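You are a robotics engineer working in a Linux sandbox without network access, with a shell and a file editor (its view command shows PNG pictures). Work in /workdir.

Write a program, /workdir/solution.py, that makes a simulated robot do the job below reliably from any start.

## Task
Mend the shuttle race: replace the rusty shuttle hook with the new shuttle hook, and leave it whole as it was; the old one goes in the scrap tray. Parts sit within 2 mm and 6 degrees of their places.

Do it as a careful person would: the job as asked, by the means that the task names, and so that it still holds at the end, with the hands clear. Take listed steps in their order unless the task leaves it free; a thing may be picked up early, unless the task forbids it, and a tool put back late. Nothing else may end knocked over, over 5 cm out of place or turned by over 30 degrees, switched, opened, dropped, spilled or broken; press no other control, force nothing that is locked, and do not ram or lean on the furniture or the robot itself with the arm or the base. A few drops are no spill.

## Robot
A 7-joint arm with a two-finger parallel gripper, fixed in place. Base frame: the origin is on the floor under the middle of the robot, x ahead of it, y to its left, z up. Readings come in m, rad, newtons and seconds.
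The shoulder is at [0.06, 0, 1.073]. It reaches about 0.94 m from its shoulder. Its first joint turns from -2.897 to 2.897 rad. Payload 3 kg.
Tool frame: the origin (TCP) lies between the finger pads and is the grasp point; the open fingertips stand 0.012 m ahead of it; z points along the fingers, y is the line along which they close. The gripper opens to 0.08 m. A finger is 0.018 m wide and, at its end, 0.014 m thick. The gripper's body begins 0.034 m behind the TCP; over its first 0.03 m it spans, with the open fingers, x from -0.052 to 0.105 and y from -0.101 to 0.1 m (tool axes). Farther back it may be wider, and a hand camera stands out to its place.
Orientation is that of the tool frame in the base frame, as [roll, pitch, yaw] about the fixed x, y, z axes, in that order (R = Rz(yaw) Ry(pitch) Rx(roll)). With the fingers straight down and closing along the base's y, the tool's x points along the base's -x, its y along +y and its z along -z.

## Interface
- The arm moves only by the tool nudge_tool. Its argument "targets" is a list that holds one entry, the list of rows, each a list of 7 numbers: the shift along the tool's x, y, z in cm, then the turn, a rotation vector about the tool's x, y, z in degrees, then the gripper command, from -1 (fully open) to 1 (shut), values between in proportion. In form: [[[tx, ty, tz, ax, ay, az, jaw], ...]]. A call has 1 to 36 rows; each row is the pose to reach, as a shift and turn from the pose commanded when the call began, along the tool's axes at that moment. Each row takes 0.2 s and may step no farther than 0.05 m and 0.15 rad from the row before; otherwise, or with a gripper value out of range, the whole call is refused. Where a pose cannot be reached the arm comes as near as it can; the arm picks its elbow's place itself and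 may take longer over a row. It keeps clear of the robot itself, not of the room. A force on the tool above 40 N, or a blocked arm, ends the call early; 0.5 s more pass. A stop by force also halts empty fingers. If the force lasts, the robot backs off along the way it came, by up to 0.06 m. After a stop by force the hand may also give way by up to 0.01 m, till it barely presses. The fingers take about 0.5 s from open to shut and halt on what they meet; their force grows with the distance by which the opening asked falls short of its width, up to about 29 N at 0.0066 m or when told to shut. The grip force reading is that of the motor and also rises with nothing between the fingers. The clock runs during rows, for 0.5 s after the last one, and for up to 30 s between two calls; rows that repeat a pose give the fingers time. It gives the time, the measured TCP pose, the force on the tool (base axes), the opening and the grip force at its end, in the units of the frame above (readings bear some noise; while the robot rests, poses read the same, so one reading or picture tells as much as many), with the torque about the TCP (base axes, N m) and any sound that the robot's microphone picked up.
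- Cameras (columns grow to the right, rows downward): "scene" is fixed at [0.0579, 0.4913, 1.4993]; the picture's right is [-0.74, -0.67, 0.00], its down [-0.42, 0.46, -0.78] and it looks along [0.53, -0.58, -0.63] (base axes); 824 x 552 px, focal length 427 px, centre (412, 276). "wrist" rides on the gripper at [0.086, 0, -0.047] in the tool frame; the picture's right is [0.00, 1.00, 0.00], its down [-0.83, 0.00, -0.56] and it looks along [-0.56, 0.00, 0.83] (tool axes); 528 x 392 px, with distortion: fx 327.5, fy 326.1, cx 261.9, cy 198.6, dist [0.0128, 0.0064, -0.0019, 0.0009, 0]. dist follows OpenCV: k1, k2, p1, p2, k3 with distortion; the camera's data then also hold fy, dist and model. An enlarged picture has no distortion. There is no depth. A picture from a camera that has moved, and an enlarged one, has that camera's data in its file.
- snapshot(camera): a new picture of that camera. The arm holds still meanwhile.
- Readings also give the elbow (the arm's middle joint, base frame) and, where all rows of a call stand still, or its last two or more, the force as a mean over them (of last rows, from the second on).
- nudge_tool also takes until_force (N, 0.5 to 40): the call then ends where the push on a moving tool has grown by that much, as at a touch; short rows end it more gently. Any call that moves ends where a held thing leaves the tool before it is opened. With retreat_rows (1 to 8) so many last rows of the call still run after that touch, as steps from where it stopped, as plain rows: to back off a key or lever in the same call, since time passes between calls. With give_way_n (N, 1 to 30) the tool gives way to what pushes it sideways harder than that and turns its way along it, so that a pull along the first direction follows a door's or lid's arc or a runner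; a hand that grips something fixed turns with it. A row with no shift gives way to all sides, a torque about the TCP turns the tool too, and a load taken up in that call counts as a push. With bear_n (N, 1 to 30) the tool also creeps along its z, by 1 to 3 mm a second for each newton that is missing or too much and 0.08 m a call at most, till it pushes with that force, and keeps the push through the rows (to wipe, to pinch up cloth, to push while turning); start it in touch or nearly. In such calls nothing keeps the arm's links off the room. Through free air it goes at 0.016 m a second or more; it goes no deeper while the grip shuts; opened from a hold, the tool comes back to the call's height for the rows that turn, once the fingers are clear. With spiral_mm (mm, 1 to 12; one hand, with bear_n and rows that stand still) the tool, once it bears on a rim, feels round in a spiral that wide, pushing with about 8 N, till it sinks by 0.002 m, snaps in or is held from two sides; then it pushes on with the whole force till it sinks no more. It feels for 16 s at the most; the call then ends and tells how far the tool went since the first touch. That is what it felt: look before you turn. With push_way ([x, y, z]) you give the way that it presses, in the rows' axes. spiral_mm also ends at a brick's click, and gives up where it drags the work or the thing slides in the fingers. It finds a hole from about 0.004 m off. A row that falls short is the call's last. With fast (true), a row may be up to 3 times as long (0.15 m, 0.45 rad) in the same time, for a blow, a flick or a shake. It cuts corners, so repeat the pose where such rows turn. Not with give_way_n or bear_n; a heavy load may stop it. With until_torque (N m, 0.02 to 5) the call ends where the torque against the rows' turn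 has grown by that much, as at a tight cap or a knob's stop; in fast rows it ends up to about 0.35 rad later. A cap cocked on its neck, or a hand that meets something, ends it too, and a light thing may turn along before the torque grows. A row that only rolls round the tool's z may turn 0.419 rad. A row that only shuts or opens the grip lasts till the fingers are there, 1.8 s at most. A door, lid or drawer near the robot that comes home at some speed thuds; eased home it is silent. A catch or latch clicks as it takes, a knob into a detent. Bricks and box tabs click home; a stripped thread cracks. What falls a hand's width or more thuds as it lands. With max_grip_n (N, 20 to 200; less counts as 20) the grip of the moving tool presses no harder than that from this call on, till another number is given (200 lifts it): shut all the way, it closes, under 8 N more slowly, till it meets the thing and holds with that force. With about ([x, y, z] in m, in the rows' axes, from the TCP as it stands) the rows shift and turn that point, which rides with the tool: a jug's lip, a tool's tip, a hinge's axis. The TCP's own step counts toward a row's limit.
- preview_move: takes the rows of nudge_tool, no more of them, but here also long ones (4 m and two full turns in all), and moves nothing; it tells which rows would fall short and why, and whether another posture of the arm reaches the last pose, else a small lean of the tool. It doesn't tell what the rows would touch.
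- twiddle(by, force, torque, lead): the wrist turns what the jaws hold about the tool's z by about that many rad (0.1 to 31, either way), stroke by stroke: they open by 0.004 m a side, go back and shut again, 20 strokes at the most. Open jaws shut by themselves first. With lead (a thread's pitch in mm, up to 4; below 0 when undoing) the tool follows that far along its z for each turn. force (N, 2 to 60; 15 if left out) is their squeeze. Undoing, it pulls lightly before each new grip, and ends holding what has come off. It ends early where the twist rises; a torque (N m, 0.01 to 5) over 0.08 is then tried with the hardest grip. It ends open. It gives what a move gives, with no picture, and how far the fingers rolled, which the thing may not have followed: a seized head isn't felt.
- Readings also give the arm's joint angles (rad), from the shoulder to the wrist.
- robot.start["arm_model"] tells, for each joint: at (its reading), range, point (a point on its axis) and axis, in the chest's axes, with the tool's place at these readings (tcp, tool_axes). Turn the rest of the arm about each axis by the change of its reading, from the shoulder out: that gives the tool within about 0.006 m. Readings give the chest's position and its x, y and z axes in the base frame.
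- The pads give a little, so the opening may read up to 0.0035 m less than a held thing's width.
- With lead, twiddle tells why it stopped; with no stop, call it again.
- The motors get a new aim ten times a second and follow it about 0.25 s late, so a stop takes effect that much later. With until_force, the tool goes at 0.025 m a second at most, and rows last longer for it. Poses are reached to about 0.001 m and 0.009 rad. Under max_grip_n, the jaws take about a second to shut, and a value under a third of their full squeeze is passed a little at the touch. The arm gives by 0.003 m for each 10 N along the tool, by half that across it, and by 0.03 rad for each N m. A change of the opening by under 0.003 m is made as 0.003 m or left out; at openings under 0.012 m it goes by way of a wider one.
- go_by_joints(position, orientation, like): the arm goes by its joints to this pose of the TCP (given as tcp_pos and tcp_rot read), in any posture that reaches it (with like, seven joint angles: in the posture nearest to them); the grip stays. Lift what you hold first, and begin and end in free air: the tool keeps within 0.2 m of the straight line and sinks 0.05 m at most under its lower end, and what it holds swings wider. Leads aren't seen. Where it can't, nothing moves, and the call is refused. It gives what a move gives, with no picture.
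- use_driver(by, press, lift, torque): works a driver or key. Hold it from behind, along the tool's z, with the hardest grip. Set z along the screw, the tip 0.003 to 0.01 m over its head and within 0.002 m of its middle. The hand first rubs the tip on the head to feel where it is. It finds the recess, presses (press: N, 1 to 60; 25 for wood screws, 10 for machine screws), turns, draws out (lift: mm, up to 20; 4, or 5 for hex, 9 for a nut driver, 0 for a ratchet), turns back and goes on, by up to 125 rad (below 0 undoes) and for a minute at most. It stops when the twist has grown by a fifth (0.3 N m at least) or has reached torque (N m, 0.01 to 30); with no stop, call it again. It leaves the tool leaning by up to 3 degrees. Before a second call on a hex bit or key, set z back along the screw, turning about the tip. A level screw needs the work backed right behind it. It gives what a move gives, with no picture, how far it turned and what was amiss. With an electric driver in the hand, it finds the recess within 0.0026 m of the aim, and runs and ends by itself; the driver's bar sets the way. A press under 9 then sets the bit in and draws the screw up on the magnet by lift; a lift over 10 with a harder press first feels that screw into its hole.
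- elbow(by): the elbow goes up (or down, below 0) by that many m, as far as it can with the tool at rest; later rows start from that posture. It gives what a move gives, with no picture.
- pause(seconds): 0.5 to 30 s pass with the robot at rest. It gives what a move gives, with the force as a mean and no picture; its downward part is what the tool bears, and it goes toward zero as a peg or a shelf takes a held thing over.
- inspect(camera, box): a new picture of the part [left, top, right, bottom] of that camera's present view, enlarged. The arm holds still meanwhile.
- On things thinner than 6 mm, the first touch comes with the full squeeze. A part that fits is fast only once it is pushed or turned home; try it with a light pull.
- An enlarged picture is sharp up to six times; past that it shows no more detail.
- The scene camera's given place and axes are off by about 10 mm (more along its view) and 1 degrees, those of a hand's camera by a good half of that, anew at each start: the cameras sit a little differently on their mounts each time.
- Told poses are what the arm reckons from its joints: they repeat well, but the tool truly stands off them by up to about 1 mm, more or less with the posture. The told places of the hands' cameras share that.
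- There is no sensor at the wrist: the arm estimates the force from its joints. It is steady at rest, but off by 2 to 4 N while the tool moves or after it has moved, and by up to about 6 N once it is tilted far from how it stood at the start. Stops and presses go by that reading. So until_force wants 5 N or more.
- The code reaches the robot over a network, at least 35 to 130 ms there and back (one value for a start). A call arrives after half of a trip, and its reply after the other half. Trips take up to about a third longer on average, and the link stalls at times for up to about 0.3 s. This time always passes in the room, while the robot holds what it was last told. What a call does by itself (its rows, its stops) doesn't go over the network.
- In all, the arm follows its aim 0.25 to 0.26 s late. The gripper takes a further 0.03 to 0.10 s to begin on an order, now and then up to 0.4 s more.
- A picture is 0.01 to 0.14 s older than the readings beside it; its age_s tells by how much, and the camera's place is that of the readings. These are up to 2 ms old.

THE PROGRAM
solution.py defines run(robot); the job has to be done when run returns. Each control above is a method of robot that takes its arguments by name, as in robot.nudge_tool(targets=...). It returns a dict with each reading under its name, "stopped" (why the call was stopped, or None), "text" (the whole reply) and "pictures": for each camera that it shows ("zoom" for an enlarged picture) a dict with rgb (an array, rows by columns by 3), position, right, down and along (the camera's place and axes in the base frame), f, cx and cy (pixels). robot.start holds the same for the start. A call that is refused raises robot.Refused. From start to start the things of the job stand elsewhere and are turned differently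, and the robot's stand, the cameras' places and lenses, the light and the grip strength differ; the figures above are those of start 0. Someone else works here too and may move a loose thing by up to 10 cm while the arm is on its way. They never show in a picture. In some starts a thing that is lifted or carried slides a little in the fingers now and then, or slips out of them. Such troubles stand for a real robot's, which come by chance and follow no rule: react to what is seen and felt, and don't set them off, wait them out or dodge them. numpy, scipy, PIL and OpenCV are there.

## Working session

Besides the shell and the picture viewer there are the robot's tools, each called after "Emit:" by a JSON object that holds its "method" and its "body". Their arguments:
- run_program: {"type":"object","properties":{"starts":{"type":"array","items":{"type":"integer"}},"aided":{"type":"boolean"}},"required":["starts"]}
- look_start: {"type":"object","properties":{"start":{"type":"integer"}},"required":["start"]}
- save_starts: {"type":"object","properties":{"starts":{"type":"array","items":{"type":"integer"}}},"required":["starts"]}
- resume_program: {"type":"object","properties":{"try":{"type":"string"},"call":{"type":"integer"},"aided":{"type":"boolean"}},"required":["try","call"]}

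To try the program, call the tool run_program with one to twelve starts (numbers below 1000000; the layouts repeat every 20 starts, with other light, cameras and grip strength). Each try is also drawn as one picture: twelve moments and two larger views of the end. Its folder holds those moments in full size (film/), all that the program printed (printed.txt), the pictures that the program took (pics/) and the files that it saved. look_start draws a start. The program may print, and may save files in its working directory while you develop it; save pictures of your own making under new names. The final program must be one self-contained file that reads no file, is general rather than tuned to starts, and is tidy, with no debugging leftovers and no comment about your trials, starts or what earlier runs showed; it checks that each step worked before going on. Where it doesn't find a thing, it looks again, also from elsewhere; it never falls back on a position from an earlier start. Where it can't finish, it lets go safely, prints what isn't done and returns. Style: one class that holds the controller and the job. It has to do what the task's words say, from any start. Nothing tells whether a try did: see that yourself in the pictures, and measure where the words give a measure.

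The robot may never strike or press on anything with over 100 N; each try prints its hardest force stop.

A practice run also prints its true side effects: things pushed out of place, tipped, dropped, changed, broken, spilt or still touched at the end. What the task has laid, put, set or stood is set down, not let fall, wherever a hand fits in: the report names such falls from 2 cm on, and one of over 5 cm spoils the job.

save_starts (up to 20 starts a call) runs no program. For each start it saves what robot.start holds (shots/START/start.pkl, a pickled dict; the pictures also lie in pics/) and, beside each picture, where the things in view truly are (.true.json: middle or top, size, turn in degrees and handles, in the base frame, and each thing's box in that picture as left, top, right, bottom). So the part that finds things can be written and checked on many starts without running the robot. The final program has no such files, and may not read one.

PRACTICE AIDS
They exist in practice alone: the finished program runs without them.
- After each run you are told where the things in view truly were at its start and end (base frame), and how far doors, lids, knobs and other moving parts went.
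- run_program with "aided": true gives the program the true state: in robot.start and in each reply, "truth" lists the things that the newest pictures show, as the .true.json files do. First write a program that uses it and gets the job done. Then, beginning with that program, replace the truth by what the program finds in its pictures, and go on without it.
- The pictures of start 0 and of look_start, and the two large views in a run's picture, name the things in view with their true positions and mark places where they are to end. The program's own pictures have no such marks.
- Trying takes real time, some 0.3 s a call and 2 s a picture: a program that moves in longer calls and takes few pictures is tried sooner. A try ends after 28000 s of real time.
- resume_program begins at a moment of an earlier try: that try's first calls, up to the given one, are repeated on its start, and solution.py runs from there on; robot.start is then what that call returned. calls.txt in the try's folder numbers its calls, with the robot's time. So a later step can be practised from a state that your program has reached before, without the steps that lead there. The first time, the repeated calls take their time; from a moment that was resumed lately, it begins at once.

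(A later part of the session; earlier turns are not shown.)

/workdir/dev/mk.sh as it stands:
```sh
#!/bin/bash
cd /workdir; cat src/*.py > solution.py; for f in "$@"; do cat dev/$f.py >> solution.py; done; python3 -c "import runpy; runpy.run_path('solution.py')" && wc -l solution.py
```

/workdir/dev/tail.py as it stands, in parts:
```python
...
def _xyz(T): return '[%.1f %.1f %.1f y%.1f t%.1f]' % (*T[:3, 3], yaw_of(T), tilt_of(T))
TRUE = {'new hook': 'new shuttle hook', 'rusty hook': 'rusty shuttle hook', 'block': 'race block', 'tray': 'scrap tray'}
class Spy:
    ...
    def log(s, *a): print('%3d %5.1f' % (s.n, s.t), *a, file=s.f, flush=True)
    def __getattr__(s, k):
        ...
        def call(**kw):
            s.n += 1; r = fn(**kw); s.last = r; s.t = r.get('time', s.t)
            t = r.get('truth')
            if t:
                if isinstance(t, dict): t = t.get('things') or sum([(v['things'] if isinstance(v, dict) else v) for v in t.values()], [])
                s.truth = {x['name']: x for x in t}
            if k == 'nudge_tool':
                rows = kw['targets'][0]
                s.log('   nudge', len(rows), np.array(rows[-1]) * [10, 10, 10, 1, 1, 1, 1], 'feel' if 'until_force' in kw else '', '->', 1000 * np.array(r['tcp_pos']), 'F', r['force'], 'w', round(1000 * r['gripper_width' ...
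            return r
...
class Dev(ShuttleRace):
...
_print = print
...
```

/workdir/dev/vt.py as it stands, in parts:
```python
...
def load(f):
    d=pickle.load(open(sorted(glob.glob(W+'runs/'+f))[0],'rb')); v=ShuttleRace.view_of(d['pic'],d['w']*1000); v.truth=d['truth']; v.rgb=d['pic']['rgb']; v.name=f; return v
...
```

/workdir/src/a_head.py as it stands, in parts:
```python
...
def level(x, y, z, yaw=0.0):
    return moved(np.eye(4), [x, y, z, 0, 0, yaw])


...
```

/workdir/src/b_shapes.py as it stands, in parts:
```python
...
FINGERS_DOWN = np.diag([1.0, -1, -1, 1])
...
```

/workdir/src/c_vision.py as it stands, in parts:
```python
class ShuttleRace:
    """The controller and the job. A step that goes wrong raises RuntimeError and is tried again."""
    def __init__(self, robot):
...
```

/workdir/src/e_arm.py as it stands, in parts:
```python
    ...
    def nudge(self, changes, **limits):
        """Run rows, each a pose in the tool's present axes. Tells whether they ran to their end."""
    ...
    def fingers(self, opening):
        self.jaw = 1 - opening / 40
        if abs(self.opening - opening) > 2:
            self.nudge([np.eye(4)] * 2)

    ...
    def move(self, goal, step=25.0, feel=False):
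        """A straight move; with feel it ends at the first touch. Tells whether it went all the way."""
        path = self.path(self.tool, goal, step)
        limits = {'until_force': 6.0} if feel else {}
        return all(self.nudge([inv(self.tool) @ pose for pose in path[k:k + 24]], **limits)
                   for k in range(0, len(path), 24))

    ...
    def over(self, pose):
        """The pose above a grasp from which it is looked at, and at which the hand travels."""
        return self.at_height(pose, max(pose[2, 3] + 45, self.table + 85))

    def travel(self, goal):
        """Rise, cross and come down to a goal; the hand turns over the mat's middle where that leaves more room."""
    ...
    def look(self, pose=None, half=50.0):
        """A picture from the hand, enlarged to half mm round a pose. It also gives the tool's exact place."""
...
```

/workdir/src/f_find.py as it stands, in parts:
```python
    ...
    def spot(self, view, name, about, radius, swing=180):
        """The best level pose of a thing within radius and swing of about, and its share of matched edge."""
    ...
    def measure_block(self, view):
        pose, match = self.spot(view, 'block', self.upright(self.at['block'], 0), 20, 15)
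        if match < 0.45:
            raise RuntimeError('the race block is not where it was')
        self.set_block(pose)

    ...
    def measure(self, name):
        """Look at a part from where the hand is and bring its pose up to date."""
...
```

```bash
cd /workdir; cat runs/006_start11/printed.txt | cut -c1-220 | sed -n 1,200p | tail -75; tail -60 runs/006_start11/solution.py
```

```text
0 [[0.0, -0.1, 0.0], [0.0, -0.1, -0.1], [1.2, 0.2, -0.2], [1.2, 0.2, -0.1], [1.2, 0.2, -0.2], [1.2, 0.2, -0.2], [1.2, 0.2, -0.2], [1.2, 0.2, -0.2], [-0.2, 0.1, -0.2], [-0.1, 0.1, -0.2], [-0.1, 0.1, -0.2], [-0.1, 0.1, -0.
1 [[-0.5, -0.0, -0.6], [0.3, 0.9, -0.3], [0.4, 0.8, -0.4], [0.4, 0.8, -0.3], [-0.4, 1.3, -0.5], [-0.4, 1.3, -0.4], [-0.4, 1.3, -0.4], [0.5, 0.6, -0.2], [0.4, 0.7, -0.2], [-0.4, -0.0, -0.5], [-0.4, 0.1, -0.4], [-0.4, -0.0
2 [[-0.3, 0.1, -0.5], [-0.3, 0.2, -0.5], [-0.3, 0.1, 0.7], [-0.3, 0.1, 0.7], [-0.3, 0.1, 0.7], [-0.3, 0.1, 0.7], [-0.3, 0.1, 0.7], [-0.3, 0.1, 0.7], [-0.3, -0.0, -0.6], [-0.3, 0.1, -0.5], [-0.3, 0.1, -0.5], [-0.3, 0.1, -
every row is in reach
every row is in reach
grip 0.036 -> 0.0363 0.1 [-0.2, -0.3, -0.6] None [0.1175 0.7007 0.9003]
move [0.1183 0.7005 0.85  ] err mm [-0.1 -0.4  0.2] deg [-0.1   0.22  0.27] F [-0.1, -0.6, 0.8] w 0.0363 q [ 1.3   0.75  0.23  1.56 -0.2   0.86 -1.6 ] 
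move [0.1183 0.7005 0.834 ] err mm [ 0.   0.7 -0.1] deg [ 0.1  -0.11 -0.19] F [-0.2, -0.4, -0.6] w 0.0363 q [ 1.31  0.78  0.22  1.56 -0.21  0.83 -1.58] 
grip 0.0 -> 0.0195 32.8 [-0.1, -0.5, -0.9] None [0.1183 0.7014 0.8341]
move [0.1183 0.7005 0.86  ] err mm [ 0.3 -0.6  0.1] deg [-0.03 -0.   -0.08] F [-1.5, -0.8, -3.3] w 0.0195 q [ 1.3   0.74  0.23  1.56 -0.2   0.87 -1.59] 
move [0.1183 0.7005 0.89  ] err mm [ 0.5 -0.2 -0.8] deg [-0.21 -0.01 -0.08] F [-1.0, 0.0, -1.9] w 0.0195 q [ 1.28  0.69  0.25  1.56 -0.2   0.92 -1.59] 
move [0.21 0.61 0.89] err mm [-0.6  0.6  0. ] deg [-0.1   0.11 -0.08] F [-1.7, 0.3, 0.1] w 0.0195 q [ 1.12  0.48  0.22  1.91 -0.14  0.77 -1.77] 
move [0.21  0.61  0.805] err mm [0.1 0.5 0.3] deg [ 0.23 -0.39  0.38] F [-0.4, 0.1, -0.5] w 0.0195 q [ 1.14  0.64  0.2   1.9  -0.22  0.61 -1.73] 
move [0.21  0.61  0.785] err mm [ 0.1  0.5 11.1] deg [ 0.21 -0.16 -0.13] F [-1.3, -1.4, 1.6] w 0.0195 q [ 1.16  0.66  0.18  1.9  -0.2   0.6  -1.73] stopped in row 8: the force on the tool changed by as much as was asked;
grip 0.036 -> 0.0364 0.1 [-0.9, -0.7, -0.4] None [0.2101 0.6105 0.796 ]
move [0.21 0.61 0.9 ] err mm [ 0.3 -0.8 -0.2] deg [ 0.02  0.   -0.08] F [-1.8, 0.1, -0.6] w 0.0364 q [ 1.1   0.46  0.24  1.91 -0.15  0.78 -1.77] 
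grip 0.08 -> 0.0797 0.1 [-2.1, 0.5, -0.4] None [0.2105 0.6095 0.8999]
move [0.1183 0.7005 0.9   ] err mm [-0.2  0.   0.7] deg [-0.1   0.11  0.32] F [-1.3, 0.6, -0.4] w 0.0797 q [ 1.29  0.67  0.24  1.55 -0.18  0.94 -1.61] 
move [0.1183 0.7005 0.85  ] err mm [-0.2 -0.3 -0.4] deg [-0.21  0.1  -0.31] F [-0.2, -1.0, -0.3] w 0.0797 q [ 1.3   0.76  0.23  1.56 -0.21  0.86 -1.58] 
move [0.1183 0.7005 0.823 ] err mm [ 0.6  0.8 -0.3] deg [ 0.11 -0.28  0.21] F [-0.9, -0.9, -0.2] w 0.0797 q [ 1.3   0.8   0.22  1.55 -0.23  0.81 -1.58] 
grip 0.0 -> 0.0573 33.1 [-0.9, -1.7, 0.0] None [0.1187 0.7006 0.8238]
move [0.1183 0.7005 0.86  ] err mm [-0.3  0.  -0.7] deg [ 0.03 -0.11  0.21] F [-1.6, -0.4, -1.7] w 0.0573 q [ 1.29  0.74  0.25  1.56 -0.22  0.87 -1.59] 
move [0.1183 0.7005 0.89  ] err mm [ 0.1 -0.2 -0.1] deg [ 0.42  0.31 -0.31] F [-0.5, 0.0, -2.3] w 0.0573 q [ 1.27  0.69  0.26  1.57 -0.2   0.91 -1.59] 
move [0.243 0.53  0.89 ] err mm [0.1 0.1 0.9] deg [-0.19 -0.24 -0.02] F [-1.4, 0.9, -0.9] w 0.0573 q [ 1.    0.31  0.24  2.18 -0.12  0.67 -1.87] 
move [0.243 0.53  0.805] err mm [ 0.4  0.3 -0.4] deg [ 0.08  0.18 -0.02] F [-2.5, -0.6, -0.5] w 0.0573 q [ 1.04  0.5   0.18  2.17 -0.18  0.49 -1.83] 
move [0.243 0.53  0.785] err mm [0.4 0.  4.3] deg [-0.03  0.17 -0.02] F [-1.9, -0.1, 1.1] w 0.0573 q [ 1.04  0.54  0.18  2.16 -0.19  0.46 -1.82] stopped in row 10: the force on the tool changed by as much as was asked; t
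grip 0.08 -> 0.0799 0.1 [-2.8, -0.8, 0.5] None [0.2434 0.5299 0.7893]
move [0.243 0.53  0.9  ] err mm [-0.8 -0.1  0.1] deg [-0.19 -0.3  -0.02] F [-0.8, -0.2, -1.3] w 0.0799 q [ 0.98  0.29  0.26  2.18 -0.13  0.69 -1.87] 
grip 0.08 -> 0.0799 0.1 [-1.2, 0.0, -1.2] None [0.2423 0.5301 0.8999]
move [0.1169 0.7004 0.8969] err mm [-0.4 -0.1  0.7] deg [-0.21  0.1   0.32] F [-1.5, -0.1, 0.2] w 0.0799 q [ 1.27  0.68  0.27  1.56 -0.21  0.94 -1.59] 
move [0.1182 0.7019 0.8969] err mm [0.2 0.  0. ] deg [ 0.39  0.23 -0.32] F [-0.5, -1.7, -0.6] w 0.0799 q [ 1.49  0.66 -0.    1.56  0.01  0.91 -0.13] 
move [0.1197 0.7006 0.8969] err mm [-0.1 -0.1 -0.4] deg [ 0.1  -0.17  0.01] F [-0.7, -1.4, -0.2] w 0.0799 q [ 1.71  0.68 -0.28  1.56  0.22  0.93  1.31] 
move [0.119  0.7005 0.8982] err mm [-0.1  0.3  0.8] deg [-0.28 -0.11  0.36] F [-1.4, -0.2, 0.1] w 0.0799 q [ 1.51  0.66 -0.02  1.55  0.01  0.93 -0.15] 
move [0.1183 0.7005 0.9   ] err mm [-0.6 -0.3 -0.3] deg [ 0.21 -0.1   0.09] F [-0.9, 0.0, -0.3] w 0.0799 q [ 1.27  0.68  0.27  1.56 -0.21  0.93 -1.59] 
grip 0.02 -> 0.0202 0.0 [-1.0, 0.3, -0.3] None [0.118  0.7001 0.8998]
move [0.1183 0.7005 0.85  ] err mm [ 0.4 -0.6 -0.5] deg [-0.11  0.28 -0.02] F [-0.9, -0.1, -0.5] w 0.0202 q [ 1.27  0.76  0.26  1.56 -0.23  0.86 -1.58] 
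move [0.1183 0.7005 0.832 ] err mm [-0.2  0.2  0.7] deg [ 0.21 -0.1  -0.14] F [-1.2, -0.9, 0.6] w 0.0202 q [ 1.28  0.79  0.25  1.56 -0.25  0.83 -1.57] 
grip 0.0 -> 0.0035 32.9 [-0.8, -0.9, 0.5] None [0.1183 0.7008 0.8327]
move [0.1183 0.7005 0.86  ] err mm [-0.2  0.9 -0.4] deg [-0.37 -0.25 -0.02] F [-0.4, -1.1, -1.0] w 0.0035 q [ 1.3   0.74  0.24  1.55 -0.21  0.88 -1.58] 
move [0.1183 0.7005 0.89  ] err mm [ 0.  -0.9 -1.2] deg [-0.1   0.17 -0.02] F [-1.2, -1.4, -1.4] w 0.0035 q [ 1.28  0.69  0.26  1.56 -0.2   0.92 -1.59] 
move [0.151 0.547 0.89 ] err mm [ 0.  -0.8  0.2] deg [ 0.31  0.13 -0.02] F [-2.3, 0.1, -1.3] w 0.0035 q [ 1.09  0.3   0.31  2.21 -0.14  0.65 -1.69] 
move [0.151 0.547 0.81 ] err mm [-0.2  0.8  0.1] deg [-0.02 -0.17 -0.02] F [-0.6, -0.8, -1.7] w 0.0035 q [ 1.17  0.48  0.22  2.19 -0.22  0.5  -1.63] 
move [0.151 0.547 0.785] err mm [-0.4  0.4 15.4] deg [-0.2  -0.18 -0.02] F [-1.4, -0.3, -0.7] w 0.0035 q [ 1.17  0.5   0.22  2.18 -0.24  0.48 -1.62] stopped in row 7: the force on the tool changed by as much as was asked
grip 0.02 -> 0.0195 0.1 [-1.3, -0.4, -0.8] None [0.1506 0.5474 0.8004]
move [0.151 0.547 0.9  ] err mm [ 0.8 -0.8 -0.2] deg [ 0.2   0.13 -0.02] F [-1.3, -1.6, -0.9] w 0.0195 q [ 1.09  0.28  0.31  2.21 -0.13  0.67 -1.7 ] 
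grip 0.08 -> 0.0799 0.1 [-1.5, -1.4, -0.5] None [0.1519 0.5463 0.9003]
move [0.1169 0.7004 0.8969] err mm [-0.2  0.1 -0.3] deg [-0.1   0.11  0.09] F [0.5, 0.3, -0.7] w 0.0799 q [ 1.26  0.68  0.28  1.56 -0.22  0.93 -1.58] 
move [0.1182 0.7019 0.8969] err mm [-0.   0.6  0.3] deg [-0.    0.02 -0.32] F [-1.7, -0.2, -0.1] w 0.0799 q [ 1.49  0.67 -0.    1.55  0.    0.92 -0.13] 
move [0.1197 0.7006 0.8969] err mm [-0.3 -0.1  0.4] deg [0.02 0.   0.13] F [-1.9, -0.5, -0.1] w 0.0799 q [ 1.71  0.68 -0.27  1.55  0.22  0.93  1.31] 
move [0.1188 0.7005 0.8986] err mm [ 0.   0.1 -0.6] deg [ 0.01 -0.21  0.13] F [-1.7, -1.0, -0.3] w 0.0799 q [ 1.48  0.66  0.01  1.56 -0.01  0.92 -0.13] 
move [0.1183 0.7005 0.9   ] err mm [ 0.8 -0.3  0.2] deg [0.09 0.   0.21] F [-1.5, 0.6, -0.4] w 0.0799 q [ 1.27  0.68  0.27  1.56 -0.21  0.93 -1.6 ] 
{'race block': {'name': 'race block', 'centre': [0.118, 0.7, 0.804], 'size': [0.11, 0.085, 0.055], 'yaw': 93.0, 'tilt': 0, 'foot_top_z': [0.777, 0.832]}, 'new shuttle hook': {'name': 'new shuttle hook', 'centre': [0.253,
        n=int(np.ceil(abs(a1-a0)/2.0)) or 1; p0=s.p.copy()
        for k in range(1,n+1):
            s.move(p0+(np.array(p)-p0)*k/n,down(a0+(a1-a0)*k/n,lean*k/n))
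    def snap(s,tag,cam='wrist'):
        r=s.robot.snapshot(camera=cam); s.tr(r); s.take(r)
        pic=r['pictures'][cam]; s.store(tag,pic); return pic
    def store(s,tag,pic):
        s.n+=1
        pickle.dump(dict(pic=pic,p=s.p,R=s.R,q=s.q,w=s.width,truth=dict(s.truth)),open(f'v{s.n:03d}_{tag}.pkl','wb'))
    def cam(s):
        C=s.p+s.R@np.array([0.086,0,-0.047]); M=s.R@np.array([[0,1,0],[-0.826,0,-0.564],[-0.564,0,0.826]]).T
        return C,M
    def zoom(s,tag,X,half):
        C,M=s.cam(); c=M.T@(np.array(X)-C); u=262+327*c[0]/c[2]; v=198+327*c[1]/c[2]; h=half*327/c[2]
        h=min(h,195); w=min(h*528/392,263)
        u=np.clip(u,w,528-w); v=np.clip(v,h,392-h)
        r=s.robot.inspect(camera='wrist',box=[int(u-w),int(v-h),int(u+w),int(v+h)]); s.tr(r)
        pic=r['pictures']['zoom']; s.store(tag,pic); return pic
    def look_pose(s,X,a,dist,lean=0.0):
        R=down(a,lean); al=R@np.array([-0.564,0,0.826])
        return np.array(X)-al*dist-R@np.array([0.086,0,-0.047])
def run(robot):
    s=Dev(robot)
    B=np.array([0.1183,0.7005,0.82]); psi=np.radians(93)
    a=psi-np.pi/2; R=down(a)
    P=lambda z,X=B:np.array([X[0],X[1],z])
    def go(p,**k):
        s.move(p,R,**k)
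    def views(tag,X=B,half=0.035,das=(0,-90,-180)):
        s.grip(0.08,3)
        for da in das:
            s.turn_to(s.look_pose(X,a+np.radians(da),0.15),a+np.radians(da)); s.zoom(tag,X,half)
        s.turn_to(P(0.9),a)
    p0=s.p.copy();R0=s.R.copy()
    for ax in range(3):
        out=[]
        for d in [0.03]*5+[-0.03]*8+[0.03]*3:
            row=[0.0]*6+[-1.0]; row[ax]=d
            s.take(robot.nudge_tool(targets=[[row]])); out.append(np.round(R0.T@(s.p-p0)*1000,1).tolist())
        print(ax,out)
    print(robot.preview_move(targets=[[[0,0,0,0,0,0,-1]]])['text'])
    print(robot.preview_move(targets=[[[-30,0,0,0,0,0,-1]]])['text'])
    s.grip(0.036,3); go(P(0.85)); go(P(0.834),step=0.005); s.grip(0.0,4); s.zoom('bob_grip',B,0.03)
    s.move(P(0.86),R,step=0.005); s.zoom('bob_up',s.p-[0,0,0.02],0.03); s.move(P(0.89),R)
    C=np.array([0.21,0.61,0.78]); go(P(0.89,C)); go(P(0.805,C),step=0.02)
    s.move(P(0.785,C),R,step=0.002,until_force=6); s.zoom('bob_down',C,0.03)
    s.grip(0.036,3); s.move(P(0.9,C),R)
    s.grip(0.08,3); go(P(0.9)); go(P(0.85)); go(P(0.823),step=0.005); s.grip(0.0,4); s.zoom('ring_grip',B,0.04)
    s.move(P(0.86),R,step=0.005); s.zoom('ring_up',s.p-[0,0,0.02],0.04); s.move(P(0.89),R)
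    C=np.array([0.243,0.53,0.78]); go(P(0.89,C)); go(P(0.805,C),step=0.02)
    s.move(P(0.785,C),R,step=0.002,until_force=6); s.zoom('ring_down',C,0.04)
    s.grip(0.08,3); s.move(P(0.9,C),R)
    views('rusty',half=0.03)
    s.grip(0.02,3); go(P(0.85)); go(P(0.832),step=0.005); s.grip(0.0,4); s.zoom('hook_grip',B,0.03)
    s.move(P(0.86),R,step=0.005); s.zoom('hook_up',s.p-[0,0,0.02],0.03); s.move(P(0.89),R)
    C=np.array([0.151,0.547,0.78]); go(P(0.89,C)); go(P(0.81,C),step=0.02)
    s.move(P(0.785,C),R,step=0.002,until_force=6); s.zoom('hook_down',C,0.03)
    s.grip(0.02,3); s.move(P(0.9,C),R)
    views('cup',half=0.03)
    print(s.truth)
```

```bash
cd /workdir; python3 -c "
import pickle
d=pickle.load(open('runs/018_start11/meta.pkl','rb'))
for r in d['meta']:
    if r['n']>=55:
        print(r['n'])
        for k,t in r['truth'].items():
            if k in ('race block','race ring','rusty shuttle hook'): print('   ',k,t['centre'],t['size'],t['yaw'],t['tilt'],t['foot_top_z'], {a:b for a,b in t.items() if a not in ('name','centre','size','yaw','tilt','foot_top_z','box')})
"; ls runs/018_start11/pics | tail -30; cat runs/018_start11/printed.txt | tail -20
```

```text
55
    race block [0.118, 0.701, 0.804] [0.11, 0.085, 0.055] 93.0 0 [0.777, 0.832] {}
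    race ring [0.118, 0.701, 0.816] [0.058, 0.058, 0.01] 93.0 0 [0.811, 0.821] {}
    rusty shuttle hook [0.114, 0.7, 0.82] [0.042, 0.033, 0.014] 93.0 0 [0.813, 0.828] {}
59
    race block [0.118, 0.701, 0.804] [0.11, 0.085, 0.055] 93.0 0 [0.777, 0.832] {}
    race ring [0.118, 0.701, 0.816] [0.058, 0.058, 0.01] 93.0 0 [0.811, 0.821] {}
    rusty shuttle hook [0.114, 0.7, 0.82] [0.042, 0.033, 0.014] 93.0 0 [0.813, 0.828] {}
67
    race block [0.232, 0.518, 0.832] [0.11, 0.085, 0.055] 93.0 0 [0.804, 0.859] {}
    race ring [0.232, 0.517, 0.844] [0.058, 0.058, 0.01] 93.0 0 [0.839, 0.849] {}
    rusty shuttle hook [0.228, 0.518, 0.848] [0.042, 0.033, 0.014] 93.0 0 [0.84, 0.855] {}
69
    race block [0.202, 0.614, 0.831] [0.11, 0.085, 0.055] 19.0 0 [0.803, 0.859] {}
    race ring [0.201, 0.614, 0.843] [0.058, 0.058, 0.01] 19.0 0 [0.838, 0.848] {}
    rusty shuttle hook [0.2, 0.618, 0.847] [0.042, 0.033, 0.014] 19.0 0 [0.839, 0.854] {}
72
    race block [0.217, 0.701, 0.832] [0.11, 0.085, 0.055] 93.0 0 [0.804, 0.86] {}
    race ring [0.217, 0.701, 0.844] [0.058, 0.058, 0.01] 93.0 0 [0.839, 0.849] {}
    rusty shuttle hook [0.213, 0.701, 0.848] [0.042, 0.033, 0.014] 93.0 0 [0.84, 0.855] {}
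74
    race block [0.241, 0.574, 0.831] [0.11, 0.085, 0.055] 93.0 0 [0.803, 0.859] {}
    race ring [0.241, 0.574, 0.843] [0.058, 0.058, 0.01] 93.0 0 [0.838, 0.848] {}
    rusty shuttle hook [0.237, 0.574, 0.847] [0.042, 0.033, 0.014] 93.0 0 [0.839, 0.854] {}
77
    race block [0.096, 0.79, 0.834] [0.11, 0.085, 0.055] 64.0 0 [0.806, 0.862] {}
    race ring [0.096, 0.79, 0.846] [0.058, 0.058, 0.01] 64.0 0 [0.841, 0.851] {}
    rusty shuttle hook [0.092, 0.792, 0.85] [0.042, 0.033, 0.014] 64.0 0 [0.842, 0.857] {}
81
    race block [0.161, 0.791, 0.832] [0.11, 0.085, 0.055] 33.0 0 [0.804, 0.86] {}
    race ring [0.161, 0.791, 0.844] [0.058, 0.058, 0.01] 33.0 0 [0.839, 0.849] {}
    rusty shuttle hook [0.159, 0.794, 0.848] [0.042, 0.033, 0.014] 33.0 0 [0.84, 0.855] {}
020_zoom.json
020_zoom.png
022_zoom.json
022_zoom.png
024_zoom.json
024_zoom.png
035_zoom.json
035_zoom.png
043_zoom.json
043_zoom.png
048_zoom.json
048_zoom.png
058_zoom.json
058_zoom.png
066_zoom.json
066_zoom.png
071_zoom.json
071_zoom.png
081_zoom.json
081_zoom.png
084_zoom.json
084_zoom.png
087_zoom.json
087_zoom.png
090_zoom.json
090_zoom.png
094_zoom.json
094_zoom.png
100_zoom.json
100_zoom.png
Setback: no bare spot was found for the race ring.
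Setback: there is no room on the mat for the race ring.
Setback: there is no room on the mat for the race ring.
Setback: there is no room on the mat for the race ring.
Setback: there is no room on the mat for the race ring.
Setback: there is no room on the mat for the race ring.
Setback: there is no room on the mat for the race ring.
Setback: there is no room on the mat for the race ring.
Setback: there is no room on the mat for the race ring.
Setback: there is no room on the mat for the race ring.
Stopped: there is no room on the mat for the race ring. Not done: race ring to the mat, rusty hook to the tray, new hook to the race, race ring to the race, bobbin to the race, bobbin case to the race
calls 88 pics 21 robot s 135 real s 185
```

```bash
cd /workdir; cat > dev/res.py <<'EOF'


def resumed(robot, state):
    spy = Spy(robot); s = Dev.__new__(Dev); s.meta = []; s.log = spy.log
    ShuttleRace.__init__(s, spy)
    for k, v in pickle.load(open('/workdir/runs/' + state, 'rb')).items(): setattr(s, k, v)
    spy.start = dict(robot.start); spy.start['pictures'] = {'wrist': dict(f=327.5, cx=261.9, cy=198.6)}
    s.jaw = 1 - s.opening / 40
    def say(*a, **k):
        if 'file' in k: return _print(*a, **k)
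        spy.log('PRINT', *a); _print(*a)
    globals()['print'] = say
    return s
EOF
cat > dev/e1.py <<'EOF'
def run(robot):
    s = resumed(robot, '018_start11/state55.pkl')
    name = 'race ring'
    s.measure(name)
    for turn, h in ((-30, 13.5), (0, 13.5), (-10, 13.5), (10, 13.5), (30, 13.5), (-30, 13.5), (-20, 13.5), (-30, 16)):
        g = s.at[name] @ level(0, 0, h, turn - 90) @ FINGERS_DOWN
        s.fingers(74)
        s.travel(s.over(g)); s.measure(name)
        g = s.at[name] @ level(0, 0, h, turn - 90) @ FINGERS_DOWN
        s.move(level(0, 0, 16) @ g, 15); s.move(g, 4, feel=True)
        s.fingers(0); t0 = s.tool.copy(); out = []
        s.log('TURN', turn, h, 'off', (inv(s.tool) @ s.at[name])[:3, 3])
        for dz in (1, 2, 3, 4, 6, 9):
            s.move(level(0, 0, dz) @ t0, 2); out.append((round(s.tool[2, 3] - t0[2, 3], 1), round(s.force[2], 1)))
            if s.force[2] < -10: break
        s.log('RESULT', turn, h, out)
        s.move(t0, 2, feel=True); s.fingers(74); s.move(s.over(s.tool), 10)
EOF
dev/mk.sh tail res e1
```

```text
1085 solution.py
```

Emit:
{"method": "resume_program", "body": {"try": "runs/018_start11", "call": 59, "aided": true}}

```text
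start 11: the program ran to its end; ended at 199 s after 114 calls; force stops 0; side effects: none; picture: runs/019_start11/film.png
truly, at the start (base frame, m): race block middle [0.118, 0.701, 0.804], turned 93.0 degrees; new shuttle hook middle [0.253, 0.655, 0.784], turned -87.0 degrees; race ring middle [0.118, 0.701, 0.816], turned 93.0 degrees; bobbin case middle [0.106, 0.7, 0.823], turned 93.0 degrees; rusty shuttle hook middle [0.114, 0.7, 0.82], turned 93.0 degrees; race scrap top [0.151, 0.547, 0.781], turned -30.0 degrees; scrap tray middle [0.151, 0.547, 0.787], turned -30.0 degrees; thread spool middle [-0.006, 0.566, 0.809], turned -88.0 degrees; thread spool middle [-0.054, 0.518, 0.809], turned -9.0 degrees; thread spool middle [-0.006, 0.614, 0.809], turned -136.0 degrees; thread spool middle [-0.054, 0.566, 0.809], turned -171.0 degrees; spool rack middle [-0.03, 0.59, 0.798], turned -90.0 degrees
truly, at the end (base frame, m): race block middle [0.118, 0.7, 0.804], turned 93.0 degrees; new shuttle hook middle [0.253, 0.655, 0.784], turned -87.0 degrees; green bobbin middle [0.097, 0.598, 0.783], turned 64.0 degrees; race ring middle [0.118, 0.701, 0.817], turned 93.0 degrees; bobbin case middle [0.197, 0.757, 0.785], turned 93.0 degrees; rusty shuttle hook middle [0.114, 0.7, 0.82], turned 93.0 degrees; race scrap top [0.151, 0.547, 0.781], turned -30.0 degrees; thread spool middle [-0.006, 0.662, 0.809], turned 18.0 degrees; thread spool middle [-0.006, 0.614, 0.809], turned -136.0 degrees; scrap tray middle [0.151, 0.547, 0.787], turned -30.0 degrees; tailor's chalk middle [-0.019, 0.78, 0.778], turned -70.0 degrees; thread spool middle [-0.054, 0.662, 0.809], turned 135.0 degrees; thread spool middle [-0.006, 0.566, 0.809], turned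 -88.0 degrees; thread spool middle [-0.054, 0.614, 0.809], turned -127.0 degrees; spool rack middle [-0.03, 0.59, 0.798], turned -90.0 degrees; thread spool middle [-0.054, 0.566, 0.809], turned -171.0 degrees
```

```bash
cd /workdir; grep -E "TURN|RESULT|spot.*ring" runs/019_start11/log.txt | sed 's/np.float64//g' | cut -c1-220
```

```text
  1   0.0  spot 1 race ring 20 [117.2 700.7 810.7 y93.5 t0.0] m 0.85 rel [0.1 -0.1 34.1 y0.0 t0.0] TRUE [118.0 701.0 811.0 y93.0 t0]
  4  77.8  spot 4 race ring 20 [117.3 700.9 810.8 y93.5 t0.0] m 0.84 rel [-0.3 -0.3 34.3 y0.0 t0.0] TRUE [118.0 701.0 811.0 y93.0 t0]
  7  82.4 TURN -30 13.5 off [-0.69 -0.13 13.23]
 13  89.0 RESULT -30 13.5 [((0.1), (-1.9)), ((2.9), (-0.3)), ((3.0), (-0.4)), ((3.9), (-1.0)), ((6.1), (-2.2)), ((9.6), (-2.8))]
 18  94.8  spot 18 race ring 20 [116.9 700.9 812.0 y93.5 t0.0] m 0.81 rel [0.4 -0.1 35.2 y0.0 t0.0] TRUE [118.0 701.0 812.0 y93.0 t0]
 21  99.2 TURN 0 13.5 off [-0.68 -0.11 13.71]
 27 104.2 RESULT 0 13.5 [((0.7), (-0.2)), ((2.3), (-0.9)), ((2.7), (-1.0)), ((3.8), (-1.1)), ((6.4), (-1.4)), ((8.6), (-1.4))]
 32 109.5  spot 32 race ring 20 [117.2 701.4 812.4 y93.5 t0.0] m 0.88 rel [0.2 -0.0 35.4 y0.0 t0.0] TRUE [118.0 701.0 812.0 y93.0 t0]
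 35 113.9 TURN -10 13.5 off [ 0.15 -0.38 14.02]
 41 119.0 RESULT -10 13.5 [((0.7), (-0.7)), ((1.7), (-1.5)), ((3.5), (-1.8)), ((3.5), (-2.2)), ((5.8), (-2.5)), ((9.0), (-2.1))]
 46 124.8  spot 46 race ring 20 [117.4 701.6 812.0 y93.6 t0.0] m 0.86 rel [0.5 -0.1 35.5 y0.0 t0.0] TRUE [118.0 701.0 812.0 y93.0 t0]
 49 129.3 TURN 10 13.5 off [ 0.34 -0.4  13.05]
 55 134.4 RESULT 10 13.5 [((0.9), (-0.5)), ((2.0), (-0.4)), ((2.9), (-0.7)), ((3.8), (-1.1)), ((6.2), (-0.8)), ((9.5), (-0.6))]
 60 140.5  spot 60 race ring 20 [117.6 701.9 812.1 y93.7 t0.0] m 0.86 rel [0.4 -0.1 35.3 y0.0 t0.0] TRUE [118.0 701.0 812.0 y93.0 t0]
 63 144.5 TURN 30 13.5 off [-0.85 -0.56 13.18]
 69 149.5 RESULT 30 13.5 [((0.5), (-0.7)), ((2.5), (-0.8)), ((3.4), (-1.7)), ((3.5), (-1.5)), ((6.2), (-2.0)), ((9.3), (-2.7))]
 74 156.4  spot 74 race ring 20 [117.3 700.9 812.1 y93.5 t0.0] m 0.88 rel [0.2 -0.1 35.3 y0.0 t0.0] TRUE [118.0 701.0 812.0 y93.0 t0]
 77 161.1 TURN -30 13.5 off [ 0.34  0.36 13.02]
 83 166.1 RESULT -30 13.5 [((1.0), (1.3)), ((2.1), (0.8)), ((3.0), (0.4)), ((3.5), (0.1)), ((5.8), (-0.3)), ((9.8), (-1.1))]
 88 171.4  spot 88 race ring 20 [117.1 700.5 812.2 y93.5 t0.0] m 0.85 rel [-0.2 -0.0 35.3 y0.0 t0.0] TRUE [118.0 700.0 812.0 y93.0 t0]
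 91 175.7 TURN -20 13.5 off [-0.19 -0.28 13.5 ]
 97 180.5 RESULT -20 13.5 [((0.8), (-0.4)), ((1.7), (-0.8)), ((3.2), (-1.6)), ((4.4), (-1.3)), ((5.6), (-1.6)), ((9.3), (-1.9))]
102 185.8  spot 102 race ring 20 [117.0 700.7 812.1 y93.5 t0.0] m 0.87 rel [-0.2 0.0 35.3 y0.0 t0.0] TRUE [118.0 700.0 812.0 y93.0 t0]
105 190.1 TURN -30 16 off [-0.49 -0.24 15.53]
111 194.9 RESULT -30 16 [((0.8), (-0.7)), ((2.0), (-1.4)), ((2.9), (-2.1)), ((4.1), (-1.9)), ((5.7), (-2.3)), ((9.1), (-2.6))]
```

```bash
cd /workdir; cat > dev/e1.py <<'EOF'
def run(robot):
    s = resumed(robot, '018_start11/state55.pkl'); s.jaw = 1.0
    name = 'race ring'
    t0 = s.tool.copy()
    s.log('KEYS', list(robot.start.keys()))
    def step(dz, tag, **k):
        s.nudge([level(0, 0, -dz)] * 3, **k)
        r = s.robot.last; txt = r['text']
        v = s.look(s.at['block'] @ level(0, 0, 38), 42)
        p, m = s.spot(v, name, s.tool @ inv(t0) @ s.at[name], 10)
        s.log('R', tag, 'z %.1f' % (s.tool[2, 3] - t0[2, 3]), 'ring %.1f' % (p[2, 3] - s.table), 'F', s.force, 'T', r['ft_torque'], [l for l in txt.split('\n') if 'sound' in l or 'click' in l or 'heard' in l])
    for k in range(7):
        step(0.8, 'up')
        if s.force[2] < -14: break
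    s.log(s.robot.last['text'])
    s.move(t0, 1.5)
    for k in range(8):
        step(-0.8, 'down')
        if s.force[2] > 24: break
    s.move(t0, 1.5)
    for k in range(8):
        step(0.8, 'up')
        if s.force[2] < -14: break
EOF
dev/mk.sh tail res e1
```

```text
1091 solution.py
```

Emit:
{"method": "resume_program", "body": {"try": "runs/018_start11", "call": 63, "aided": false}}

```text
start 11: the program ran to its end; ended at 112 s after 46 calls; force stops 0; side effects: race ring is still touched; picture: runs/020_start11/film.png
truly, at the start (base frame, m): race block middle [0.118, 0.701, 0.804], turned 93.0 degrees; new shuttle hook middle [0.253, 0.655, 0.784], turned -87.0 degrees; race ring middle [0.118, 0.701, 0.816], turned 93.0 degrees; bobbin case middle [0.106, 0.7, 0.823], turned 93.0 degrees; rusty shuttle hook middle [0.114, 0.7, 0.82], turned 93.0 degrees; race scrap top [0.151, 0.547, 0.781], turned -30.0 degrees; scrap tray middle [0.151, 0.547, 0.787], turned -30.0 degrees; thread spool middle [-0.006, 0.566, 0.809], turned -88.0 degrees; thread spool middle [-0.054, 0.518, 0.809], turned -9.0 degrees; thread spool middle [-0.006, 0.614, 0.809], turned -136.0 degrees; thread spool middle [-0.054, 0.566, 0.809], turned -171.0 degrees; spool rack middle [-0.03, 0.59, 0.798], turned -90.0 degrees
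truly, at the end (base frame, m): race block middle [0.118, 0.7, 0.804], turned 93.0 degrees; new shuttle hook middle [0.253, 0.655, 0.784], turned -87.0 degrees; green bobbin middle [0.097, 0.598, 0.783], turned 64.0 degrees; race ring middle [0.118, 0.7, 0.816], turned 93.0 degrees; bobbin case middle [0.197, 0.757, 0.785], turned 93.0 degrees; rusty shuttle hook middle [0.114, 0.7, 0.82], turned 93.0 degrees; race scrap top [0.151, 0.547, 0.781], turned -30.0 degrees; thread spool middle [-0.006, 0.614, 0.809], turned -136.0 degrees; scrap tray middle [0.151, 0.547, 0.787], turned -30.0 degrees; thread spool middle [-0.006, 0.566, 0.809], turned -88.0 degrees; spool rack middle [-0.03, 0.59, 0.798], turned -90.0 degrees; thread spool middle [-0.054, 0.566, 0.809], turned -171.0 degrees; thread spool middle [-0.054, 0.518, 0.809], turned -9.0 degrees; button dish middle [-0.15, 0.76, 0.79], turned -90.0 degrees; button middle [-0.144, 0.587, 0.777], turned -87.0 degrees; button middle [-0.18, 0.588, 0.777], turned -40.0 degrees
```

```bash
cd /workdir; grep -vE "nudge|look|spot" runs/020_start11/log.txt | sed 's/np.float64//g' | cut -c1-260
```

```text
  0   0.0 KEYS ['stopped', 'text', 'time', 'tcp_pos', 'tcp_rot', 'force', 'mean force', 'ft_torque', 'gripper_width', 'grip_force', 'joint angles', 'elbow', "joints allow a turn about the tool's z of", 'chest position', 'chest axes', 'heard', 'pictures', 'arm_
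  2  82.7 R up z 0.3 ring 34.5 F [-0.2  0.7 -2.4] T [0.05, -0.07, -0.03] ['heard: snap']
  4  84.0 R up z 0.4 ring 34.6 F [-0.6  0.3 -3.5] T [0.02, -0.08, 0.0] []
  6  85.2 R up z 0.4 ring 34.6 F [-0.7  0.4 -6.3] T [0.03, -0.09, -0.01] []
  8  86.5 R up z 0.4 ring 34.6 F [-0.7  0.5 -9.2] T [0.04, -0.07, -0.01] []
 10  87.8 R up z 0.4 ring 34.6 F [ -0.8   0.6 -12.2] T [0.05, -0.08, -0.01] []
 12  89.0 R up z 0.8 ring 35.0 F [ -0.7   0.2 -14.2] T [-0.01, -0.07, -0.01] []
 12  89.0 1.35 times; it has an f, cx and cy of its own
 15  91.1 R down z 0.4 ring 34.6 F [ -0.8  -0.6 -10.3] T [0.0, -0.07, -0.05] []
 17  92.4 R down z 0.4 ring 34.6 F [-1.  -0.6 -7.4] T [0.01, -0.09, -0.03] []
 19  93.6 R down z 0.4 ring 34.6 F [-0.7 -0.1 -7.1] T [0.01, -0.06, -0.03] []
 21  94.9 R down z 0.4 ring 34.6 F [-0.8 -0.3 -4.3] T [0.02, -0.07, -0.04] []
 23  96.2 R down z 0.4 ring 34.6 F [-0.8 -0.4 -0.6] T [-0.01, -0.07, -0.04] []
 25  98.2 R down z 0.4 ring 34.6 F [-0.8 -0.6  1.3] T [-0.04, -0.09, -0.06] []
 27  99.5 R down z 0.3 ring 34.6 F [-0.7 -1.2  3.8] T [-0.05, -0.06, -0.06] []
 29 100.8 R down z 0.3 ring 34.5 F [-0.8 -1.2  3.8] T [-0.04, -0.07, -0.06] []
 32 102.8 R up z 0.3 ring 34.6 F [-0.9 -1.2  3.9] T [-0.04, -0.07, -0.06] []
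 34 104.1 R up z 0.3 ring 34.6 F [-0.8 -0.3  2.2] T [-0.01, -0.08, -0.04] []
 36 105.3 R up z 0.3 ring 34.6 F [-0.7  0.5 -0.2] T [0.02, -0.06, -0.04] []
 38 106.6 R up z 0.3 ring 34.6 F [-0.8  0.3 -0.5] T [0.0, -0.07, -0.04] []
 40 107.9 R up z 0.3 ring 34.6 F [-0.8  0.7 -3.2] T [0.01, -0.1, -0.05] []
 42 109.2 R up z 0.3 ring 34.6 F [-0.7  0.7 -6.1] T [0.01, -0.07, -0.02] []
 44 110.4 R up z 0.3 ring 34.5 F [-0.7  0.7 -8.9] T [0.03, -0.08, -0.02] []
 46 111.7 R up z 0.4 ring 34.6 F [ -0.7   0.8 -11.8] T [0.02, -0.08, -0.01] []
```

```bash
cd /workdir; sed -i "s/r.get('sound') or ''/r.get('heard') or ''/" dev/tail.py; sed -i "s/'tray': 'scrap tray'}/'tray': 'scrap tray', 'bobbin': 'green bobbin'}/" dev/tail.py; cat > dev/e1.py <<'EOF'
def run(robot):
    s = resumed(robot, '018_start11/state55.pkl'); s.jaw = 1.0
    name = 'race ring'
    t0 = s.tool.copy()
    s.log('HEARD', robot.start['heard'])
    def step(dz, tag, **k):
        s.nudge([level(0, 0, -dz)] * 2, **k)
        r = s.robot.last
        s.log('R', tag, 'z %.1f' % (s.tool[2, 3] - t0[2, 3]), 'F', s.force, 'T', r['ft_torque'], r['heard'])
    def seen():
        v = s.look(s.at['block'] @ level(0, 0, 38), 42); s.measure_block(v)
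        p, m = s.spot(v, name, s.at[name], 10); s.log('SEEN', _xyz(inv(s.at['block']) @ p))
    def up(d=1.0):
        for k in range(8):
            step(d, 'up')
            if s.force[2] < -13 or s.tool[2, 3] > t0[2, 3] + 4: break
    def down(f):
        for k in range(20):
            step(-1.0, 'down')
            if s.force[2] > f: break
    def ease():
        for k in range(4):
            if abs(s.force[2]) > 2.5: step(0.3 * s.force[2], 'ease')
    def regrip():
        ease(); s.fingers(74); s.log('OPEN', s.robot.last['heard']); s.move(s.over(t0), 10); seen(); s.move(t0, 5); s.fingers(0); s.log('SHUT', s.robot.last['heard'], s.force)
    up(0.8); regrip(); up(); down(24); ease(); up(); regrip(); up(); down(24); regrip(); up(2.0); ease()
EOF
dev/mk.sh tail res e1
```

```text
1094 solution.py
```

Emit:
{"method": "resume_program", "body": {"try": "runs/018_start11", "call": 63, "aided": false}}

```text
start 11: the program crashed; ended at 83 s after 2 calls; force stops 0; side effects: race ring is still touched; picture: runs/021_start11/film.png
truly, at the start (base frame, m): race block middle [0.118, 0.701, 0.804], turned 93.0 degrees; new shuttle hook middle [0.253, 0.655, 0.784], turned -87.0 degrees; race ring middle [0.118, 0.701, 0.816], turned 93.0 degrees; bobbin case middle [0.106, 0.7, 0.823], turned 93.0 degrees; rusty shuttle hook middle [0.114, 0.7, 0.82], turned 93.0 degrees; race scrap top [0.151, 0.547, 0.781], turned -30.0 degrees; scrap tray middle [0.151, 0.547, 0.787], turned -30.0 degrees; thread spool middle [-0.006, 0.566, 0.809], turned -88.0 degrees; thread spool middle [-0.054, 0.518, 0.809], turned -9.0 degrees; thread spool middle [-0.006, 0.614, 0.809], turned -136.0 degrees; thread spool middle [-0.054, 0.566, 0.809],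 turned -171.0 degrees; spool rack middle [-0.03, 0.59, 0.798], turned -90.0 degrees
truly, at the end (base frame, m): race block middle [0.118, 0.7, 0.804], turned 93.0 degrees; new shuttle hook middle [0.253, 0.655, 0.784], turned -87.0 degrees; green bobbin middle [0.097, 0.598, 0.783], turned 64.0 degrees; race ring middle [0.118, 0.7, 0.816], turned 93.0 degrees; bobbin case middle [0.197, 0.757, 0.785], turned 93.0 degrees; rusty shuttle hook middle [0.114, 0.7, 0.82], turned 93.0 degrees; race scrap top [0.151, 0.547, 0.781], turned -30.0 degrees; thread spool middle [-0.006, 0.614, 0.809], turned -136.0 degrees; scrap tray middle [0.151, 0.547, 0.787], turned -30.0 degrees; thread spool middle [-0.006, 0.566, 0.809], turned -88.0 degrees; spool rack middle [-0.03, 0.59, 0.798], turned -90.0 degrees; thread spool middle [-0.054, 0.566, 0.809], turned -171.0 degrees; thread spool middle [-0.054, 0.518, 0.809], turned -9.0 degrees; button dish middle [-0.15, 0.76, 0.79], turned -90.0 degrees; button middle [-0.144, 0.587, 0.777], turned -87.0 degrees; button middle [-0.18, 0.588, 0.777], turned -40.0 degrees
Traceback (most recent call last):
  File "solution.py", line 1094, in run
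    up(0.8); regrip(); up(); down(24); ease(); up(); regrip(); up(); down(24); regrip(); up(2.0); ease()
    ~~^^^^^
  File "solution.py", line 1083, in up
    step(d, 'up')
    ~~~~^^^^^^^^^
  File "solution.py", line 1077, in step
    s.log('R', tag, 'z %.1f' % (s.tool[2, 3] - t0[2, 3]), 'F', s.force, 'T', r['ft_torque'], r['heard'])
                                                                                             ~^^^^^^^^^
KeyError: 'heard'
```

```bash
cd /workdir; grep -vE "nudge|look|spot" runs/021_start11/log.txt | sed 's/np.float64//g' | cut -c1-160
```

```text
  0   0.0 HEARD pop
  1  82.5 R up z 0.1 F [-0.2  0.8 -2.4] T [0.06, -0.08, -0.02] snap
```

```bash
cd /workdir; sed -i "s/r\['heard'\]/r.get('heard','')/; s/s.robot.last\['heard'\]/s.robot.last.get('heard','')/g" dev/e1.py; dev/mk.sh tail res e1; grep -n -i -E "heard|sound" runs/0*/printed.txt | head
```

```text
1094 solution.py
runs/021_start11/printed.txt:13:    s.log('R', tag, 'z %.1f' % (s.tool[2, 3] - t0[2, 3]), 'F', s.force, 'T', r['ft_torque'], r['heard'])
runs/021_start11/printed.txt:15:KeyError: 'heard'
```

Emit:
{"method": "resume_program", "body": {"try": "runs/018_start11", "call": 63, "aided": false}}

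```text
start 11: the program ran to its end; ended at 179 s after 91 calls; force stops 0; side effects: race ring is still touched; picture: runs/022_start11/film.png
truly, at the start (base frame, m): race block middle [0.118, 0.701, 0.804], turned 93.0 degrees; new shuttle hook middle [0.253, 0.655, 0.784], turned -87.0 degrees; race ring middle [0.118, 0.701, 0.816], turned 93.0 degrees; bobbin case middle [0.106, 0.7, 0.823], turned 93.0 degrees; rusty shuttle hook middle [0.114, 0.7, 0.82], turned 93.0 degrees; race scrap top [0.151, 0.547, 0.781], turned -30.0 degrees; scrap tray middle [0.151, 0.547, 0.787], turned -30.0 degrees; thread spool middle [-0.006, 0.566, 0.809], turned -88.0 degrees; thread spool middle [-0.054, 0.518, 0.809], turned -9.0 degrees; thread spool middle [-0.006, 0.614, 0.809], turned -136.0 degrees; thread spool middle [-0.054, 0.566, 0.809], turned -171.0 degrees; spool rack middle [-0.03, 0.59, 0.798], turned -90.0 degrees
truly, at the end (base frame, m): race block middle [0.118, 0.7, 0.804], turned 93.0 degrees; new shuttle hook middle [0.253, 0.655, 0.784], turned -87.0 degrees; green bobbin middle [0.097, 0.598, 0.783], turned 64.0 degrees; race ring middle [0.118, 0.7, 0.823], turned 92.0 degrees; bobbin case middle [0.197, 0.757, 0.785], turned 93.0 degrees; rusty shuttle hook middle [0.114, 0.7, 0.82], turned 93.0 degrees; race scrap top [0.151, 0.547, 0.781], turned -30.0 degrees; thread spool middle [-0.006, 0.662, 0.809], turned 18.0 degrees; thread spool middle [-0.006, 0.614, 0.809], turned -136.0 degrees; scrap tray middle [0.151, 0.547, 0.787], turned -30.0 degrees; thread spool middle [-0.006, 0.566, 0.809], turned -88.0 degrees; spool rack middle [-0.03, 0.59, 0.798], turned -90.0 degrees; thread spool middle [-0.054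, 0.614, 0.809], turned -127.0 degrees; thread spool middle [-0.054, 0.566, 0.809], turned -171.0 degrees; thread spool middle [-0.054, 0.518, 0.809], turned -9.0 degrees; button dish middle [-0.15, 0.76, 0.79], turned -90.0 degrees
```

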